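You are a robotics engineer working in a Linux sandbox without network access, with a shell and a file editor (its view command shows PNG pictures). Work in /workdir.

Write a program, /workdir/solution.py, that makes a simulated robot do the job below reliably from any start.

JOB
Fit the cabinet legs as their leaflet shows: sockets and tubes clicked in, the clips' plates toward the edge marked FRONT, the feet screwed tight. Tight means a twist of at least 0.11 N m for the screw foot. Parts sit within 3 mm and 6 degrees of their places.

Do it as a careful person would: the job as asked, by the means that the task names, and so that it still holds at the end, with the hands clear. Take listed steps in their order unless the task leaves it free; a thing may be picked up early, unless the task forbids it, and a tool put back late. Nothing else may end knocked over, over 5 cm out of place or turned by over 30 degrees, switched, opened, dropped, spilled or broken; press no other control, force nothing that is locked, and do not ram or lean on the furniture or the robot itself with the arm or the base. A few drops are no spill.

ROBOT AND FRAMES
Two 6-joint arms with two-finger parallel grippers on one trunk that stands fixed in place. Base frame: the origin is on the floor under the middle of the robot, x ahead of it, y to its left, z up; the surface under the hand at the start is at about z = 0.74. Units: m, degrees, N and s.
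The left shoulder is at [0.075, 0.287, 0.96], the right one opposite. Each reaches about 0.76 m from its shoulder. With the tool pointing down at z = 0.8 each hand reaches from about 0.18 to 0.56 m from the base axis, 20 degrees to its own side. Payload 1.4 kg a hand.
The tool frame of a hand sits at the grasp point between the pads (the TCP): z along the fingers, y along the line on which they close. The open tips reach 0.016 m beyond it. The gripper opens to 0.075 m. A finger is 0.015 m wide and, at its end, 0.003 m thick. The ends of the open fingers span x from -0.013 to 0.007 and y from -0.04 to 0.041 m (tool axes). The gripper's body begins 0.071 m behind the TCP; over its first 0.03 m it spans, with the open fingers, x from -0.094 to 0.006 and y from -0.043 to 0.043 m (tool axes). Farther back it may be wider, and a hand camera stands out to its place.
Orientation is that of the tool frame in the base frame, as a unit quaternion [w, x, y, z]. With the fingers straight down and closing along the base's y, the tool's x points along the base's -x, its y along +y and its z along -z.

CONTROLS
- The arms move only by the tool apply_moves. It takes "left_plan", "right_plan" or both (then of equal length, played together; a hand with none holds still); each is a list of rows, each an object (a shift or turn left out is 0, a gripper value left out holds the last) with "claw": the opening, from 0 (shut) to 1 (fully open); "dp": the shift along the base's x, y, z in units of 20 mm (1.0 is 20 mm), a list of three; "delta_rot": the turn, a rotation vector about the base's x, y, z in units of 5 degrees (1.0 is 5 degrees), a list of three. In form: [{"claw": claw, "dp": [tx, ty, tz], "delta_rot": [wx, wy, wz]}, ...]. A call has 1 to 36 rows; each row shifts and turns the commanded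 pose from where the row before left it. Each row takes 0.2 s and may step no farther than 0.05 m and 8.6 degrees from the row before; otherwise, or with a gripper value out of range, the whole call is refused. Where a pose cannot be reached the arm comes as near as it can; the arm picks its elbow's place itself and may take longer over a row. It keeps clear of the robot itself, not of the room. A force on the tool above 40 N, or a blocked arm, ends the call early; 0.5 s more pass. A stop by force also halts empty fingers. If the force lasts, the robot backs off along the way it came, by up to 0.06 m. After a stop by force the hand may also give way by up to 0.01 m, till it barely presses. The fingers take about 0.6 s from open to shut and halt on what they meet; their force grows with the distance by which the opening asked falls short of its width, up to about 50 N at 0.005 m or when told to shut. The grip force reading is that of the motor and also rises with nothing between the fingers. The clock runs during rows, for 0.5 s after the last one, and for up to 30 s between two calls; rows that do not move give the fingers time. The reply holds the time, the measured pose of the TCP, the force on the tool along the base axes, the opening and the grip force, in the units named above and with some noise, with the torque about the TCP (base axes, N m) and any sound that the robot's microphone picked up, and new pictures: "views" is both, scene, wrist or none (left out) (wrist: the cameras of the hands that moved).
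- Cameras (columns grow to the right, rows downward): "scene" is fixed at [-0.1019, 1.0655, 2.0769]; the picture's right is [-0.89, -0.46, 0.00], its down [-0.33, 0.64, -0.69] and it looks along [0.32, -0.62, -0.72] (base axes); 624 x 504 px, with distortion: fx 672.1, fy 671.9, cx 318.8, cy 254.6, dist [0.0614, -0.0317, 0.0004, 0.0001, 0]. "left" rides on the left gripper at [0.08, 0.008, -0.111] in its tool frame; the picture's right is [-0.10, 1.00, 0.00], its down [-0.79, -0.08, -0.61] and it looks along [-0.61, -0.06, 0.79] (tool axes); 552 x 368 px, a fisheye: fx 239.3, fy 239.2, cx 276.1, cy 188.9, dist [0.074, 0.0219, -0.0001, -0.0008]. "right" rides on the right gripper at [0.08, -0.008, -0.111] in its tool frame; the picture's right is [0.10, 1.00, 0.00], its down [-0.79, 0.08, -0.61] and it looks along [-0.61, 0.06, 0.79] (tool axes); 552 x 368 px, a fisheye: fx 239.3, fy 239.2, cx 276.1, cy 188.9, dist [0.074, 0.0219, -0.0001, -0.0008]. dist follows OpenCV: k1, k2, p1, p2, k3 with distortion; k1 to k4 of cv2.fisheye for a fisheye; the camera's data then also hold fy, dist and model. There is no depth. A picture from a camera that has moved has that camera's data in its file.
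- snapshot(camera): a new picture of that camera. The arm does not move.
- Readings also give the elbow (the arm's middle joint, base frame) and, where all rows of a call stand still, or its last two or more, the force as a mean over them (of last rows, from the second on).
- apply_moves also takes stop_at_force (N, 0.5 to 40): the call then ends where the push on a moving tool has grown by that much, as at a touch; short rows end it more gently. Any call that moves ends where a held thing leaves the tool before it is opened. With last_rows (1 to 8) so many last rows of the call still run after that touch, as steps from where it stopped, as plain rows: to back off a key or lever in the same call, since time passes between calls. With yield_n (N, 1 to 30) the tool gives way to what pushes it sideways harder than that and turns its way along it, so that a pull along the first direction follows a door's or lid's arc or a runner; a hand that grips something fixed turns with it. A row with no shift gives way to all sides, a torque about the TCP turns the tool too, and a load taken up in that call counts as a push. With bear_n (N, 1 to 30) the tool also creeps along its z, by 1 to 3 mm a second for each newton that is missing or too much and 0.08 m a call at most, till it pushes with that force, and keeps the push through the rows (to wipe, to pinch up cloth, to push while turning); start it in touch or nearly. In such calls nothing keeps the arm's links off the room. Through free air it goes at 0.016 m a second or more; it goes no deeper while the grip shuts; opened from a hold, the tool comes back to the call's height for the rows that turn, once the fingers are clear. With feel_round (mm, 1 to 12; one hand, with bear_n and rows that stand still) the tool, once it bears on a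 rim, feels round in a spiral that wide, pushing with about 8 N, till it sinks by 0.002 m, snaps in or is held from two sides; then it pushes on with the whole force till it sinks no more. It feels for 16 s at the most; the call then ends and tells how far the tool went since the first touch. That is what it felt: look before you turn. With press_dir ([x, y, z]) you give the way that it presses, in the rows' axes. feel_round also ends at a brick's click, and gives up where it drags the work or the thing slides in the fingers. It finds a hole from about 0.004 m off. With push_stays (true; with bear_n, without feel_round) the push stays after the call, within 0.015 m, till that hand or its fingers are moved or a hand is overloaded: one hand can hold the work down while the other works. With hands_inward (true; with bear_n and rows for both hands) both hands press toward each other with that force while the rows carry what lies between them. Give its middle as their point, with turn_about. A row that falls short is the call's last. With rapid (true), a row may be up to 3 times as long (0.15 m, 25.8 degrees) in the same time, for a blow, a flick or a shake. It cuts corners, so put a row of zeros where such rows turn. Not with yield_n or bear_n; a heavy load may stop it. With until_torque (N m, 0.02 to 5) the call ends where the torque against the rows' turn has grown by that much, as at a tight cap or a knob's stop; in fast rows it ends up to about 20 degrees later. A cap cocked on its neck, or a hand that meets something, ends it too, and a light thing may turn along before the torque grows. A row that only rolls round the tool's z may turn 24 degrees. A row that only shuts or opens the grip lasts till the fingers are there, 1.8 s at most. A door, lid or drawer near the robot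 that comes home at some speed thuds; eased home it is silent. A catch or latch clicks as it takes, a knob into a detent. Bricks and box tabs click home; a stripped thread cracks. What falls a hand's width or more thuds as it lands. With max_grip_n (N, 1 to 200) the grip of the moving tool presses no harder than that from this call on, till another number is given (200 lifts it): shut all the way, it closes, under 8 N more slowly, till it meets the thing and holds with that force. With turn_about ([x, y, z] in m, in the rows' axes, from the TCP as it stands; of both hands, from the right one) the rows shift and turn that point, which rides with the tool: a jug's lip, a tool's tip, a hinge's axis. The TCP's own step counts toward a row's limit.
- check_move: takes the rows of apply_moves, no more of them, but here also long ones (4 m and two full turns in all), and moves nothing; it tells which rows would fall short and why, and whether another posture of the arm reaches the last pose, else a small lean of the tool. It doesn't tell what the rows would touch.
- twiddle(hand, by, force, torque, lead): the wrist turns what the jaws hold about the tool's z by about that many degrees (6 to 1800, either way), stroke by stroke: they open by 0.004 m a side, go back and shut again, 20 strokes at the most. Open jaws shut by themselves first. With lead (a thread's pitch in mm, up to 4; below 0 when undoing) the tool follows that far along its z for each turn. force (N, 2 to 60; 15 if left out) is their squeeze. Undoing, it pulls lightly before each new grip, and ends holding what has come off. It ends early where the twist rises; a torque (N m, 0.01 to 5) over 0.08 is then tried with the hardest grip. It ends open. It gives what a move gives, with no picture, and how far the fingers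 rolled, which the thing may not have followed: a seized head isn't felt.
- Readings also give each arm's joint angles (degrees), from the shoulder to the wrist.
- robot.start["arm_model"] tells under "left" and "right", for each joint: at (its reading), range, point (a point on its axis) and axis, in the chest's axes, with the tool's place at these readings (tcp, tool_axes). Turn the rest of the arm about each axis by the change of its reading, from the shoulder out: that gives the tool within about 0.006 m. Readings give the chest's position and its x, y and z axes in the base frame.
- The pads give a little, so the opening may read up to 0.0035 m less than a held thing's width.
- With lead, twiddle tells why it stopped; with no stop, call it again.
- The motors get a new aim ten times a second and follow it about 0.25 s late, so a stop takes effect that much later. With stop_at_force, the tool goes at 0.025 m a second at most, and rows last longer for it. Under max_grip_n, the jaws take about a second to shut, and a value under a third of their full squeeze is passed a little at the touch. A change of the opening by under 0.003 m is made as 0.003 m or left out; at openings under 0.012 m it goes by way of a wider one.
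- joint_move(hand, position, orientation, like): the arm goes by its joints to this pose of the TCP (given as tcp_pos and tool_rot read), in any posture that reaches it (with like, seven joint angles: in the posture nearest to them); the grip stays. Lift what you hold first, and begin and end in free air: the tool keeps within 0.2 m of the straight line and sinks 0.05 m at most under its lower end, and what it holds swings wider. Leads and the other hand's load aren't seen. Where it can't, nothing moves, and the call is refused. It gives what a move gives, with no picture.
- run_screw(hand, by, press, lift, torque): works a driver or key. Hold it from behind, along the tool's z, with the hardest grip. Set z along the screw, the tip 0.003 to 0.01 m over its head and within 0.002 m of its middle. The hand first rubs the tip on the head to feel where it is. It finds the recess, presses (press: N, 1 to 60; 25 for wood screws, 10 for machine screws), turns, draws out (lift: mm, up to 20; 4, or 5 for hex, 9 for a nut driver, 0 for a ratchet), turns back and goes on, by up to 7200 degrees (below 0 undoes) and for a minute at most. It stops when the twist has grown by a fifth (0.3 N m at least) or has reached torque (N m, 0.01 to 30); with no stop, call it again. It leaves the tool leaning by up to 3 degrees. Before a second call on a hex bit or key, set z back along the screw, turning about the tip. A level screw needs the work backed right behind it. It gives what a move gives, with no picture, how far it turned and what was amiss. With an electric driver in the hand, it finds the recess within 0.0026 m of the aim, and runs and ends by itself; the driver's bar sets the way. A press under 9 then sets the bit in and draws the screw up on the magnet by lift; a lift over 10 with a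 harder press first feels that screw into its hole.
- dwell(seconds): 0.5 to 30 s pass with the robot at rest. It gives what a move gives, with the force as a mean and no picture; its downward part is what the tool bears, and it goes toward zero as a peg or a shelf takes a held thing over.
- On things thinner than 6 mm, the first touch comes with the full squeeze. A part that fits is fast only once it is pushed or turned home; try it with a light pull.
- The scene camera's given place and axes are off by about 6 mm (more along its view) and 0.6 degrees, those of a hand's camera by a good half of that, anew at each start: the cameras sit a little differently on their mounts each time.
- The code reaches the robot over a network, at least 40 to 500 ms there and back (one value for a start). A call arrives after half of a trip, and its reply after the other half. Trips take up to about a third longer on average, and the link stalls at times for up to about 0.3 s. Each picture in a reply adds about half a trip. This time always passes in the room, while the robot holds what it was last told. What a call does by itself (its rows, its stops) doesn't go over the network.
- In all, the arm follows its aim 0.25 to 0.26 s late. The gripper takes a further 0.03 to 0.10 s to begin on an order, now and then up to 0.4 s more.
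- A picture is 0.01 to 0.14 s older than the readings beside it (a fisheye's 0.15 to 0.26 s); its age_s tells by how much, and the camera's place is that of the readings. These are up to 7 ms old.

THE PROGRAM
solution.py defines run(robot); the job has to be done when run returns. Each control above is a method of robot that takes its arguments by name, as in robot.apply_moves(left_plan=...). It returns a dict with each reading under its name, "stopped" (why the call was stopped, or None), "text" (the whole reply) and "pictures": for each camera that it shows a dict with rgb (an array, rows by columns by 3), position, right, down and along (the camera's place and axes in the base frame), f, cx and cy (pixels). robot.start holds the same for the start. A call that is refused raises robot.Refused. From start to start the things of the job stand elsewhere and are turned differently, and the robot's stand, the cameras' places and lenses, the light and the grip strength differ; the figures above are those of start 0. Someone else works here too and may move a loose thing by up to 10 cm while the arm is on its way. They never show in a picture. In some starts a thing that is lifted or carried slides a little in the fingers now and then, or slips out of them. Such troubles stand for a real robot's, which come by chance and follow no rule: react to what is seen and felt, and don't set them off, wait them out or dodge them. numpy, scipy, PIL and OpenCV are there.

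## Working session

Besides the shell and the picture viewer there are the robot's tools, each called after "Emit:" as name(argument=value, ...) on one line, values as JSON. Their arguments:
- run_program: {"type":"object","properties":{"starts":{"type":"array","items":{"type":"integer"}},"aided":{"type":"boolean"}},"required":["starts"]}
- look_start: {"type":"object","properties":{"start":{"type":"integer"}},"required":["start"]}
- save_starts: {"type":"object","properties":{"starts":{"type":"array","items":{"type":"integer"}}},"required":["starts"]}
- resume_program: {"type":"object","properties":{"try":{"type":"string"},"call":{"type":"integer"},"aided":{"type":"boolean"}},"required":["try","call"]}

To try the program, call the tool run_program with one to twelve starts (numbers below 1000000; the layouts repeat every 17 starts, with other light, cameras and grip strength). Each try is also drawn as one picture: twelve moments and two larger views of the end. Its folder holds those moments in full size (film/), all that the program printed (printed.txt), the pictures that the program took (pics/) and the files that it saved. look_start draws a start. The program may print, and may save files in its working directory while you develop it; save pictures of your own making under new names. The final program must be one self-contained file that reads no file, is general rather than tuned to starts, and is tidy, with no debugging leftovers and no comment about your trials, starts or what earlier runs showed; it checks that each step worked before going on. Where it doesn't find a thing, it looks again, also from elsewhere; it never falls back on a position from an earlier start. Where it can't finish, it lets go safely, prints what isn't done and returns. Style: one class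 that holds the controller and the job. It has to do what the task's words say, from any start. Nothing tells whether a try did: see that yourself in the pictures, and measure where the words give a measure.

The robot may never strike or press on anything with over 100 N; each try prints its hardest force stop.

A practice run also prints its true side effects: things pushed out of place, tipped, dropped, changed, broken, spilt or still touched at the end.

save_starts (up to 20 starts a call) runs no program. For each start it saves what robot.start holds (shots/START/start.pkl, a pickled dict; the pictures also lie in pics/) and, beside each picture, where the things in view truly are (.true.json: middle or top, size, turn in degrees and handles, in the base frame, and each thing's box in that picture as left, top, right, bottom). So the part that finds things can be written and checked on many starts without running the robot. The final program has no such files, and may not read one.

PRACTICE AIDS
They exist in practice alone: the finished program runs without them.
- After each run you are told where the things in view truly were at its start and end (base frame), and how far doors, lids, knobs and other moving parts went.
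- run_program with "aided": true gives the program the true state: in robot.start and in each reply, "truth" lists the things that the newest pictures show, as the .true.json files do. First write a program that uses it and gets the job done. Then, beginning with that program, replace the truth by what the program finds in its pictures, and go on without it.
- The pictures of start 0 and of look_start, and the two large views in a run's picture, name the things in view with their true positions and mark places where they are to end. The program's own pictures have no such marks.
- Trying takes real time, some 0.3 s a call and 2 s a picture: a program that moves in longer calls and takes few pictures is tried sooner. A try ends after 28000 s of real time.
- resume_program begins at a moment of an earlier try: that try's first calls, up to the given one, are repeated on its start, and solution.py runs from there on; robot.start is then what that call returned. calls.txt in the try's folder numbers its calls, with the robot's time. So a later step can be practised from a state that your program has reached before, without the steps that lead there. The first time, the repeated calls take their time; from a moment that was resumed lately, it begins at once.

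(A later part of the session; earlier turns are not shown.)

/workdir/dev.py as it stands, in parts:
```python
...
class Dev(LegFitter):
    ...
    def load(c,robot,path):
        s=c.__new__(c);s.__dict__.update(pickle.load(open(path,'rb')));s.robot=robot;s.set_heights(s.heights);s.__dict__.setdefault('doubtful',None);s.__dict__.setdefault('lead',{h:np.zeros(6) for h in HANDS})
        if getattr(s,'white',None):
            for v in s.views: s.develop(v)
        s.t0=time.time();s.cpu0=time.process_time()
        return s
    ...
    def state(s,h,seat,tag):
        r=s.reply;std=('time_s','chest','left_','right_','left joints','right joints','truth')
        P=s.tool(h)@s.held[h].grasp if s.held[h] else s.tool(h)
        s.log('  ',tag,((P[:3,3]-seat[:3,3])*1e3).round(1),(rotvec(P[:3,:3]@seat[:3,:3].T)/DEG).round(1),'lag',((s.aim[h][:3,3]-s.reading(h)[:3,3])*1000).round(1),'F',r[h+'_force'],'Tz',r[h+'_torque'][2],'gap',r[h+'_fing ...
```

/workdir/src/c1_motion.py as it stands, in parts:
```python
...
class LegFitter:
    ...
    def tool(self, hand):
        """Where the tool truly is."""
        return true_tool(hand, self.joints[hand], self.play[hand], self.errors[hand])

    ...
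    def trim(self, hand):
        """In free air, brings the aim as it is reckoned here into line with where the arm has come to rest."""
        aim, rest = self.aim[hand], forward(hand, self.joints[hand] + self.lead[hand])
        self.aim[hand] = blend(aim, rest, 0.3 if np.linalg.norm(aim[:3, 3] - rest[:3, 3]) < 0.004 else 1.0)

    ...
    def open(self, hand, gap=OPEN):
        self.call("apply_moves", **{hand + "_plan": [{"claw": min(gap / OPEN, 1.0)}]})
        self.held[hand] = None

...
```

```bash
cd /workdir && d=$(ls -d runs/* | tail -1); echo $d; wc -l $d/dbg.txt; grep -E "plan|MISFIT|INSPECT|FAIL|LOST|STOP|search|pegs|felt|fail|snap|saved" $d/dbg.txt | sed 's/np.float64//; s/lag.*gap/gap/' | cut -c1-130 | head -120
```

```text
runs/024_start34
385 runs/024_start34/dbg.txt
#0 224s plan socket 2 ('left', (0.4), 30)
#14 248s pegs 0.61 0.0
#19 257s    MISFIT [0.9 2.2 5.4] [-1.5 -2.2] [ 0.2  1.6 -0.6]
#22 260s    push 18 [-4.3  1.1 -5.1] [ 0.1  0.7 -0.2] gap 0.0357 ['heard: snap']
#26 262s INSPECT socket 2 0.72 0.2 -0.1 -1.0 0.1 0.0 -0.0 0.0 | 0.2 0.3 0.3 0.2 0.2 0.0 0.2
#26 262s plan socket 3 ('right', (0.4), 30)
#38 284s pegs 0.47 0.0
#49 296s    MISFIT [ 0.1 -2.   8.7] [ 0.3 -2.4] [0.4 0.3 0.1]
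#59 305s    MISFIT [-0.1  0.6  6.1] [ 1.4 -3. ] [-0.5  1.4 -0.1]
#68 313s    MISFIT [1.1 3.3 9.1] [1.1 3.4] [1.  0.4 0.3]
#69 330s    felt [0.2 4.9 7.6] [ 3.  -0.8 -1.6] gap 0.037 ['the right tool went since the first touch: [-0.0004, -0.0012, 0.0005]'
#70 330s    MISFIT [0.9 4.  9.6] [0.6 4.8] [ 0.7  3.2 -1.6]
#74 334s    MISFIT [ -3.3 -13.1   8.9] [ -3.3 -13.2] [ 0.2 -0.4  3.1]
#75 351s    felt [ -4.  -12.9   8. ] [ 2.2 -0.7  2.9] gap 0.037 ['the right tool went since the first touch: [-0.0005, -0.0004, 0.
#76 351s    MISFIT [ -3.4 -11.3   9.7] [ -3.8 -10.5] [0.8 2.6 3.8]
#80 357s    MISFIT [ -2.1 -26.6   8.6] [ -2. -27.] [ 0.7 -0.4 -5.5]
#81 374s    felt [ -4.5 -24.6   8.2] [ 3.3 -1.2 -7. ] gap 0.037 ['the right tool went since the first touch: [-0.0012, -0.001, 0.0
#82 374s    MISFIT [ -2.8 -24.8  10. ] [ -3.2 -23.6] [ 1.   3.7 -6.8]
#86 382s    MISFIT [-13.6 -41.3   8.8] [-13.4 -41.6] [-0.4 -0.7  5.2]
#87 400s    felt [-15.9 -38.7   7.1] [ 2.  -0.5  4.6] gap 0.037 ['the right tool went since the first touch: [0.0, -0.001, -0.0005
#88 400s    MISFIT [-12.9 -39.5   9. ] [-12.9 -39.6] [0.9 2.5 5.3]
#92 410s    MISFIT [-23.  -62.9  -0.1] [-20.4 -72.9] [ -0.1  -3.3 -11.3]
#101 433s INSPECT socket 3 0.0 0.0 0.0 0.0 0.0 0.0 0.0 0.0 | 0.3 0.3 4.0 0.3 0.3 0.0 0.3
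#101 433s plan socket 0 ('right', (0.4), 30)
#116 475s search 0.17 6 {'socket': 0, 'tube': 0, 'foot': 0, 'clip': 0, 'block': 0}
#116 475s plan socket 0 ('left', (0.4), 30)
#125 499s pegs 0.60 0.0
#136 512s    MISFIT [-0.5 -1.   4.3] [1.1 5.1] [ 0.5 -0.  -0.4]
#138 514s    push 12 [ 0.2  0.5 -2. ] [ 0.2  0.1 -0. ] gap 0.037 ['heard: snap']
#142 517s INSPECT socket 0 0.77 -0.1 0.1 -1.1 -0.1 -0.1 0.0 -0.0 | 0.1 0.3 0.3 0.3 0.2 0.0 0.2
#142 517s plan socket 1 ('right', (0.4), 30)
#153 539s pegs 0.56 -1.5
#164 550s    MISFIT [ 2.1 -3.1  2.7] [-5.3  2.2] [ 1.8 -0.4 -0.2]
#168 554s    push 24 [-3.3 -1.1 -3.9] [0.1 0.4 0.1] gap 0.037 ['heard: snap']
#172 557s INSPECT socket 1 0.81 -0.4 -0.6 -0.9 0.3 -0.3 0.0 -0.0 | 0.2 0.2 0.3 0.2 0.3 0.0 0.2
#172 557s plan tube 2 ('left', (0.1), 10)
#192 591s    MISFIT [ 0.5 -0.5 13.7] [-1.2  5. ] [ -0.    0.3 -44.1]
#195 594s    push 18 [-1.5 -0.1 -4.7] [0.1 0.3 0.2] gap 0.031 ['heard: snap']
#199 597s INSPECT tube 2 0.83 -0.1 -0.1 -0.5 0.1 -0.1 -0.0 -0.1 | 0.2 0.3 0.5 0.3 0.2 0.0 0.1
#199 597s plan tube 3 ('left', (2.0), 0)
#218 629s plan tube 3 ('right', (0.0), 10)
#235 664s    MISFIT [-0.5 -0.7 16.9] [-4.  -2.4] [  0.3   0.2 -13.7]
#244 673s INSPECT tube 3 0.08 0.0 -0.1 -1.0 0.1 0.0 -0.0 0.1 | 0.3 0.3 2.1 0.2 0.3 0.0 0.2
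#244 673s plan tube 0 ('left', (0.0), 10)
#260 702s    MISFIT [ 2.6 -3.  22.9] [ 2.3 -2.8] [  0.8  -0.2 -13.5]
#270 711s    MISFIT [-0.1 -0.3 17.1] [-3.5  1.5] [  0.4   0.  -13.5]
#272 714s    push 12 [-1.6  1.4 -1.9] [ 0.2 -0.   0.3] gap 0.0305 ['heard: snap']
#276 718s INSPECT tube 0 0.8 -0.0 -0.1 -0.6 0.1 0.0 -0.0 -0.1 | 0.3 0.2 0.6 0.2 0.2 0.0 0.1
#276 718s plan tube 1 ('left', (0.0), 10)
#295 746s    MISFIT [-0.4  0.  14. ] [-4.6  3.8] [ -0.1   0.3 -14. ]
#297 748s    push 12 [ 0.8  0.6 -1.7] [-0.1 -0.1  0.1] gap 0.0305 ['heard: snap']
#301 751s INSPECT tube 1 0.79 0.1 0.0 0.3 0.1 0.1 0.0 -0.1 | 0.3 0.3 0.5 0.2 0.2 0.0 0.1
#301 751s plan clip 0 ('left', (0.0), 10)
#324 782s    MISFIT [ 2.9 -2.5 61. ] [ 3.1 -2.6] [ 0.1  0.1 -0.5]
#334 790s    MISFIT [ 0.6 -0.1 55.4] [-3.3  2.3] [ 0.5  0.1 -0.6]
#341 800s INSPECT clip 0 0.67 0.0 0.0 -0.3 0.0 -0.0 -0.3 -0.0 | 0.2 0.2 0.8 0.3 0.3 0.5 0.1
#341 800s plan clip 1 ('left', (0.0), 10)
#360 827s    MISFIT [ 1.3 -2.3 61.3] [ 1.9 -2.4] [ 0.6 -0.4  1.3]
#370 837s    MISFIT [-0.3 -0.1 54.9] [-5.3  0. ] [0.3 0.  1.3]
#377 846s INSPECT clip 1 0.66 0.1 -0.1 -0.0 0.0 0.1 1.5 -0.0 | 0.3 0.2 0.8 0.3 0.3 0.4 0.1
#377 846s plan foot 2 ('right', (2.6), 0)
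#398 885s plan foot 2 ('left', (0.6), 20)
#419 920s    MISFIT [ 0.  -0.4 12.3] [-0.1  6.4] [ 0.1 -0.5 16.2]
#422 923s INSPECT foot 2 0.77 -0.0 -0.0 0.5 -0.1 -0.0 0.0 0.0 | 0.2 0.3 0.3 0.2 0.2 0.0 0.2
#422 923s plan foot 3 ('right', (0.1), 10)
#438 964s search 0.17 6 {'socket': 0, 'tube': 0, 'foot': 0, 'clip': 0, 'block': 0}
#438 964s plan foot 3 ('right', (0.1), 10)
#457 995s    MISFIT [ 1.8  1.2 15.2] [-0.6  0.1] [  1.    0.1 -44.5]
#460 998s INSPECT foot 3 0.03 0.0 0.0 1.6 -0.0 0.0 -0.0 -0.0 | 0.3 0.3 1.9 0.3 0.3 0.0 0.2
#460 998s plan foot 0 ('right', (1.7), 30)
#475 1037s search 0.17 6 {'socket': 0, 'tube': 0, 'foot': 0, 'clip': 0, 'block': 0}
#475 1037s plan foot 0 ('right', (1.7), 30)
#499 1074s    MISFIT [ 0.1  0.7 11.8] [-0.8 -8.7] [ -0.1  -0.1 -14.7]
#502 1077s INSPECT foot 0 0.74 0.1 0.1 0.2 -0.1 0.0 0.0 -0.0 | 0.2 0.3 0.3 0.2 0.2 0.0 0.2
#502 1077s plan foot 1 ('right', (3.1), 0)
#523 1108s    MISFIT [ 0.6  1.  10.5] [-1.9 -2.8] [ 0.4  0.  30.4]
#526 1111s INSPECT foot 1 0.78 -0.1 0.3 -0.9 -0.1 -0.1 0.0 -0.1 | 0.2 0.2 0.5 0.2 0.2 0.0 0.2
#526 1111s saved state cpu 124 real 936
```

```bash
cd /workdir
sed 's/np.float64//' runs/024_start34/dbg.txt | awk -F'[# ]' '($2>=100 && $2<=118) || ($2>=250 && $2<=262) || ($2>=314 && $2<=325) || ($2>=423 && $2<=476)' | cut -c1-150
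```

```text
#101 433s panel 0.81 [ 1.5  1.9  0.6 -0.4 -0.  -1.2]
#101 433s local 0.0 0.0 0.0 0.0 0.0 0.0 0.0 0.0 | 0.7 0.7 0.4 0.1 0.1 0.1 0.3
#101 433s INSPECT socket 3 0.0 0.0 0.0 0.0 0.0 0.0 0.0 0.0 | 0.3 0.3 4.0 0.3 0.3 0.0 0.3
#101 433s plan socket 0 ('right', (0.4), 30)
#104 443s pick right socket [ 0.5256 -0.2551  0.7405] 0.21 0.1 1.2 -0.1 0.0 0.0 -0.0 -0.0 | 0.8 0.3 0.6 0.3 0.3 0.0 0.2
#116 475s panel 0.45 [ 1.2  4.3  1.6 -0.2  0.2 -0.1]
#116 475s search 0.17 6 {'socket': 0, 'tube': 0, 'foot': 0, 'clip': 0, 'block': 0}
#116 475s plan socket 0 ('left', (0.4), 30)
#250 689s lowered [ 0.7 -0.7  0. ]
#253 692s load 0.74 0.2 0.3 -0.1 -0.8 -0.4 -0.0 -0.0 | 0.8 0.2 0.8 0.2 0.4 0.0 0.2
#253 692s choice 0.0 2.0
#255 697s load 0.71 0.2 0.2 -0.2 -0.2 0.6 0.0 -0.1 | 0.7 0.2 0.7 0.2 0.6 0.0 0.2
#255 697s panel 0.71 [-0.6  4.8  1.5  0.5 -0.2  1.1]
#255 697s local 0.8 0.0 0.1 -0.0 0.0 0.0 0.0 -0.3 | 0.2 0.2 0.4 0.1 0.1 0.1 0.1
#258 700s    start [ 0.5 -0.1 26.1] [-0.1 -0.2  0.3] lag [ 1.9 -0.1  0.8] F [5.8, -3.1, -0.2] Tz 0.04 gap 0.0305 
#259 702s    offered [ 0.5 -1.3 21.6] [-0.1 -0.3  0.1] lag [ 1.   0.5 -7.3] F [-0.3, 1.8, 15.4] Tz 0.07 gap 0.0305 
#260 702s load 0.75 0.0 0.0 -0.0 0.0 0.2 -0.0 -0.1 | 0.8 0.2 0.7 0.2 0.6 0.0 0.2
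#260 702s panel 0.64 [ 0.3 -5.9 -1.2 -0.2  0.  -1.5]
#260 702s local 0.82 0.1 0.1 -0.1 0.0 0.0 -0.0 -0.3 | 0.1 0.2 0.4 0.1 0.1 0.1 0.1
#260 702s    MISFIT [ 2.6 -3.  22.9] [ 2.3 -2.8] [  0.8  -0.2 -13.5]
#314 771s load 0.67 1.6 0.5 0.3 -0.1 -0.3 0.7 -0.2 | 0.5 0.2 0.6 0.4 0.5 0.4 0.2
#314 771s choice 0.0 2.2
#316 774s load 0.58 0.3 0.1 -0.4 0.0 -0.1 0.3 -0.2 | 0.6 0.2 0.7 0.4 0.5 0.5 0.2
#316 774s panel 0.68 [ 4.5  2.   0.1  0.4  0.1 -0.7]
#316 774s local 0.73 0.1 0.1 -0.0 0.0 -0.0 -0.0 -0.2 | 0.2 0.2 0.3 0.1 0.1 0.1 0.1
#322 780s    start [-0.2 -0.4 63.5] [-0.1  0.1  0.1] lag [ 1.6 -0.8  1. ] F [-0.1, 0.7, -1.5] Tz -0.06 gap 0.0398 
#323 782s    offered [-0.9  0.3 59.7] [0.1 0.2 0.1] lag [ 2.7  0.3 -8.4] F [0.7, 0.5, 18.0] Tz 0.0 gap 0.0398 
#324 782s load 0.61 0.0 0.0 -0.2 0.0 0.2 -0.3 -0.1 | 0.6 0.2 0.7 0.4 0.6 0.5 0.2
#324 782s panel 0.7 [-2.3 -4.  -2.  -0.1  0.   0.3]
#324 782s local 0.78 0.1 0.2 -0.1 0.0 0.0 -0.0 -0.2 | 0.1 0.2 0.3 0.1 0.1 0.1 0.1
#324 782s    MISFIT [ 2.9 -2.5 61. ] [ 3.1 -2.6] [ 0.1  0.1 -0.5]
#426 939s pick right foot [ 0.2801 -0.2953  0.741 ] 0.16 -0.5 0.0 -0.0 0.0 -0.0 0.0 -0.0 | 0.5 0.6 0.6 0.3 0.3 0.0 0.2
#438 964s panel 0.43 [-0.2  0.2 -2.1  0.5 -0.4  0.4]
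#438 964s search 0.17 6 {'socket': 0, 'tube': 0, 'foot': 0, 'clip': 0, 'block': 0}
#438 964s plan foot 3 ('right', (0.1), 10)
#441 976s pick right foot [ 0.2824 -0.2954  0.7404] 0.78 0.9 0.2 -0.2 -0.0 -0.0 0.0 0.0 | 0.2 0.4 0.5 0.3 0.3 0.0 0.2
#443 978s lowered [-1.5  0.1  0.7]
#446 982s load 0.72 0.5 -0.3 0.1 -0.0 -0.4 -0.0 0.0 | 0.4 0.1 0.5 0.4 0.5 0.0 0.2
#446 982s choice 0.1 2.1
#448 987s load 0.8 0.1 -0.0 -0.1 0.0 -0.4 0.0 -0.0 | 0.5 0.1 0.5 0.4 0.6 0.0 0.2
#448 987s panel 0.6 [ 1.5  0.3 -1.7 -0.2 -1.   0.2]
#448 987s local 0.19 -0.1 -0.1 -0.0 0.0 -0.0 -0.0 0.0 | 0.3 0.4 0.4 0.1 0.1 0.1 0.2
#455 994s    start [ 0.9  0.5 22. ] [-0.  -0.3 -0.1] lag [ 1.4 -1.2 -2.2] F [-1.5, -0.5, 0.9] Tz -0.05 gap 0.0467 
#456 995s    offered [ 1.4 -0.2 14.1] [ 0.3 -0.3  0. ] lag [ 0.3  0.7 -5.9] F [4.8, 2.7, 11.0] Tz -0.06 gap 0.0467 
#457 995s load 0.74 0.2 -0.0 -0.1 -0.1 -0.2 -0.0 0.0 | 0.5 0.1 0.5 0.4 0.6 0.0 0.2
#457 995s panel 0.61 [-0.1  0.4 -0.9 -0.6 -0.3 -0.4]
#457 995s local 0.25 -0.0 0.0 -0.0 -0.0 0.0 -0.0 -0.0 | 0.2 0.4 0.4 0.1 0.1 0.1 0.2
#457 995s    MISFIT [ 1.8  1.2 15.2] [-0.6  0.1] [  1.    0.1 -44.5]
#460 998s panel 0.62 [ 0.3 -2.1  0.4 -0.9 -0.6 -0. ]
#460 998s local 0.21 -0.2 -0.1 -0.0 0.0 -0.0 -0.0 0.0 | 0.3 0.4 0.4 0.1 0.1 0.1 0.2
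#460 998s INSPECT foot 3 0.03 0.0 0.0 1.6 -0.0 0.0 -0.0 -0.0 | 0.3 0.3 1.9 0.3 0.3 0.0 0.2
#460 998s plan foot 0 ('right', (1.7), 30)
#463 1008s pick right foot [ 0.5573 -0.4303  0.7416] 0.21 -0.0 0.7 0.0 -0.0 0.0 -0.0 -0.0 | 0.4 0.9 0.6 0.3 0.3 0.0 0.2
#475 1037s panel 0.42 [-6.2  1.6  0.2  0.   0.7 -1.4]
#475 1037s search 0.17 6 {'socket': 0, 'tube': 0, 'foot': 0, 'clip': 0, 'block': 0}
#475 1037s plan foot 0 ('right', (1.7), 30)
```

View /workdir/runs/024_start34/film.png

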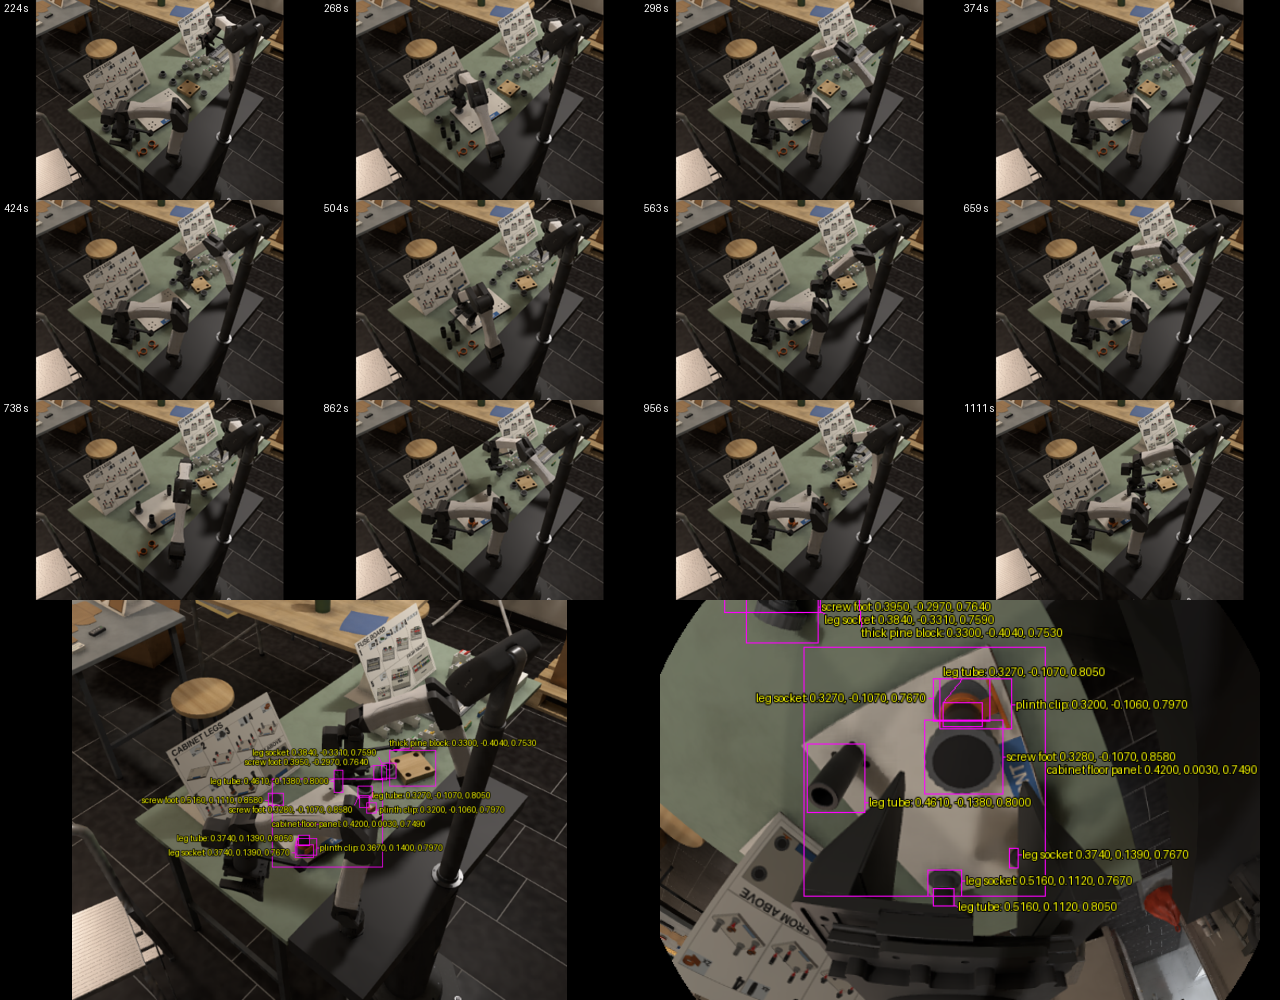

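```bash
cd /workdir && cat > hist.py <<'E'
import sys,pickle
sys.path.insert(0,'/workdir')
from dev import *
d=pickle.load(open(sys.argv[1]+'/state.pkl','rb'));last=None
for v in d['views']:
    c=sorted((tuple(t['centre']),t['tilt']) for t in v.truth or [] if sys.argv[2] in t['name'])
    if c and c!=last and (len(sys.argv)<4 or int(sys.argv[3])<=v.call<=int(sys.argv[4])): print(v.call,v.hand,v.tool[:3,3].round(3),c);last=c
E
python3 hist.py runs/024_start34 block; sed 's/np.float64//' runs/024_start34/dbg.txt | awk -F'[# ]' '($2>=476 && $2<=492) || ($2>=502 && $2<=514)' | cut -c1-150;  python3 hist.py runs/024_start34 foot 455 526 | cut -c1-200
```

```text
40 right [ 0.474 -0.135  0.809] [((0.395, -0.28, 0.753), 0)]
86 right [ 0.461 -0.171  0.794] [((0.392, -0.285, 0.753), 0)]
92 right [ 0.452 -0.188  0.787] [((0.384, -0.306, 0.753), 0)]
101 right [ 0.367 -0.374  0.815] [((0.33, -0.404, 0.753), 0)]
#478 1048s pick right foot [ 0.5545 -0.433   0.7411] 0.49 1.7 0.3 0.7 -0.1 -0.1 0.0 0.0 | 0.3 0.6 0.4 0.3 0.3 0.0 0.2
#485 1055s lowered [-2.1  1.6  1.6]
#488 1058s load 0.6 -0.4 -0.4 -0.4 -0.1 -1.4 -0.0 0.0 | 0.7 0.2 0.3 0.3 0.4 0.0 0.2
#488 1058s choice 1.4 2.2
#490 1066s load 0.61 -0.3 0.0 0.1 -0.0 0.7 0.0 0.0 | 0.7 0.2 0.4 0.3 0.5 0.0 0.2
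#490 1066s panel 0.8 [ 3.3  1.4 -1.4 -0.   0.2  2.3]
#490 1066s local 0.81 -0.1 -0.1 -0.1 -0.0 0.0 -0.0 -0.2 | 0.3 0.1 0.3 0.1 0.1 0.1 0.1
#502 1077s panel 0.8 [ 1.6  0.1  0.6 -0.2 -0.1 -0.1]
#502 1077s local 0.78 0.0 -0.0 0.0 -0.0 0.0 -0.0 -0.2 | 0.3 0.1 0.3 0.1 0.1 0.1 0.1
#502 1077s INSPECT foot 0 0.74 0.1 0.1 0.2 -0.1 0.0 0.0 -0.0 | 0.2 0.3 0.3 0.2 0.2 0.0 0.2
#502 1077s plan foot 1 ('right', (3.1), 0)
#505 1088s pick right foot [ 0.4187 -0.4434  0.741 ] 0.64 -0.7 2.7 -0.1 -0.0 0.0 -0.0 -0.0 | 0.3 0.3 0.5 0.3 0.3 0.0 0.2
#509 1092s lowered [-1.5 -0.2  2. ]
#512 1095s load 0.76 0.1 -0.4 0.2 0.0 -0.1 0.0 -0.0 | 0.4 0.1 0.6 0.4 0.7 0.0 0.2
#512 1095s choice 0.1 2.1
#514 1100s load 0.77 0.0 0.0 -0.1 0.0 0.0 0.0 -0.0 | 0.4 0.1 0.6 0.4 0.7 0.0 0.2
#514 1100s panel 0.51 [-4.7 -1.7 -0.4 -0.4  0.4  0.3]
#514 1100s local 0.75 -0.3 0.1 -0.1 0.0 0.0 0.0 -0.2 | 0.2 0.1 0.4 0.1 0.1 0.1 0.1
457 right [ 0.473 -0.129  0.882] [((0.413, -0.448, 0.759), 0), ((0.471, -0.133, 0.862), 1), ((0.516, 0.111, 0.858), 0), ((0.549, -0.438, 0.759), 0)]
460 right [ 0.476 -0.128  0.913] [((0.395, -0.297, 0.764), 90), ((0.413, -0.448, 0.759), 0), ((0.516, 0.111, 0.858), 0), ((0.549, -0.438, 0.759), 0)]
488 right [ 0.553 -0.429  0.817] [((0.395, -0.297, 0.764), 90), ((0.413, -0.448, 0.759), 0), ((0.516, 0.111, 0.858), 0), ((0.548, -0.437, 0.794), 1)]
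490 right [0.379 0.143 0.903] [((0.377, 0.144, 0.882), 1), ((0.395, -0.297, 0.764), 90), ((0.413, -0.448, 0.759), 0), ((0.516, 0.111, 0.858), 0)]
499 right [0.375 0.138 0.88 ] [((0.374, 0.138, 0.858), 0), ((0.395, -0.297, 0.764), 90), ((0.413, -0.448, 0.759), 0), ((0.516, 0.111, 0.858), 0)]
512 right [ 0.419 -0.44   0.814] [((0.374, 0.138, 0.858), 0), ((0.395, -0.297, 0.764), 90), ((0.411, -0.446, 0.792), 0), ((0.516, 0.111, 0.858), 0)]
514 right [ 0.333 -0.106  0.903] [((0.327, -0.109, 0.882), 0), ((0.374, 0.138, 0.858), 0), ((0.395, -0.297, 0.764), 90), ((0.516, 0.111, 0.858), 0)]
523 right [ 0.332 -0.102  0.88 ] [((0.328, -0.107, 0.858), 0), ((0.374, 0.139, 0.858), 0), ((0.395, -0.297, 0.764), 90), ((0.516, 0.111, 0.858), 0)]
```

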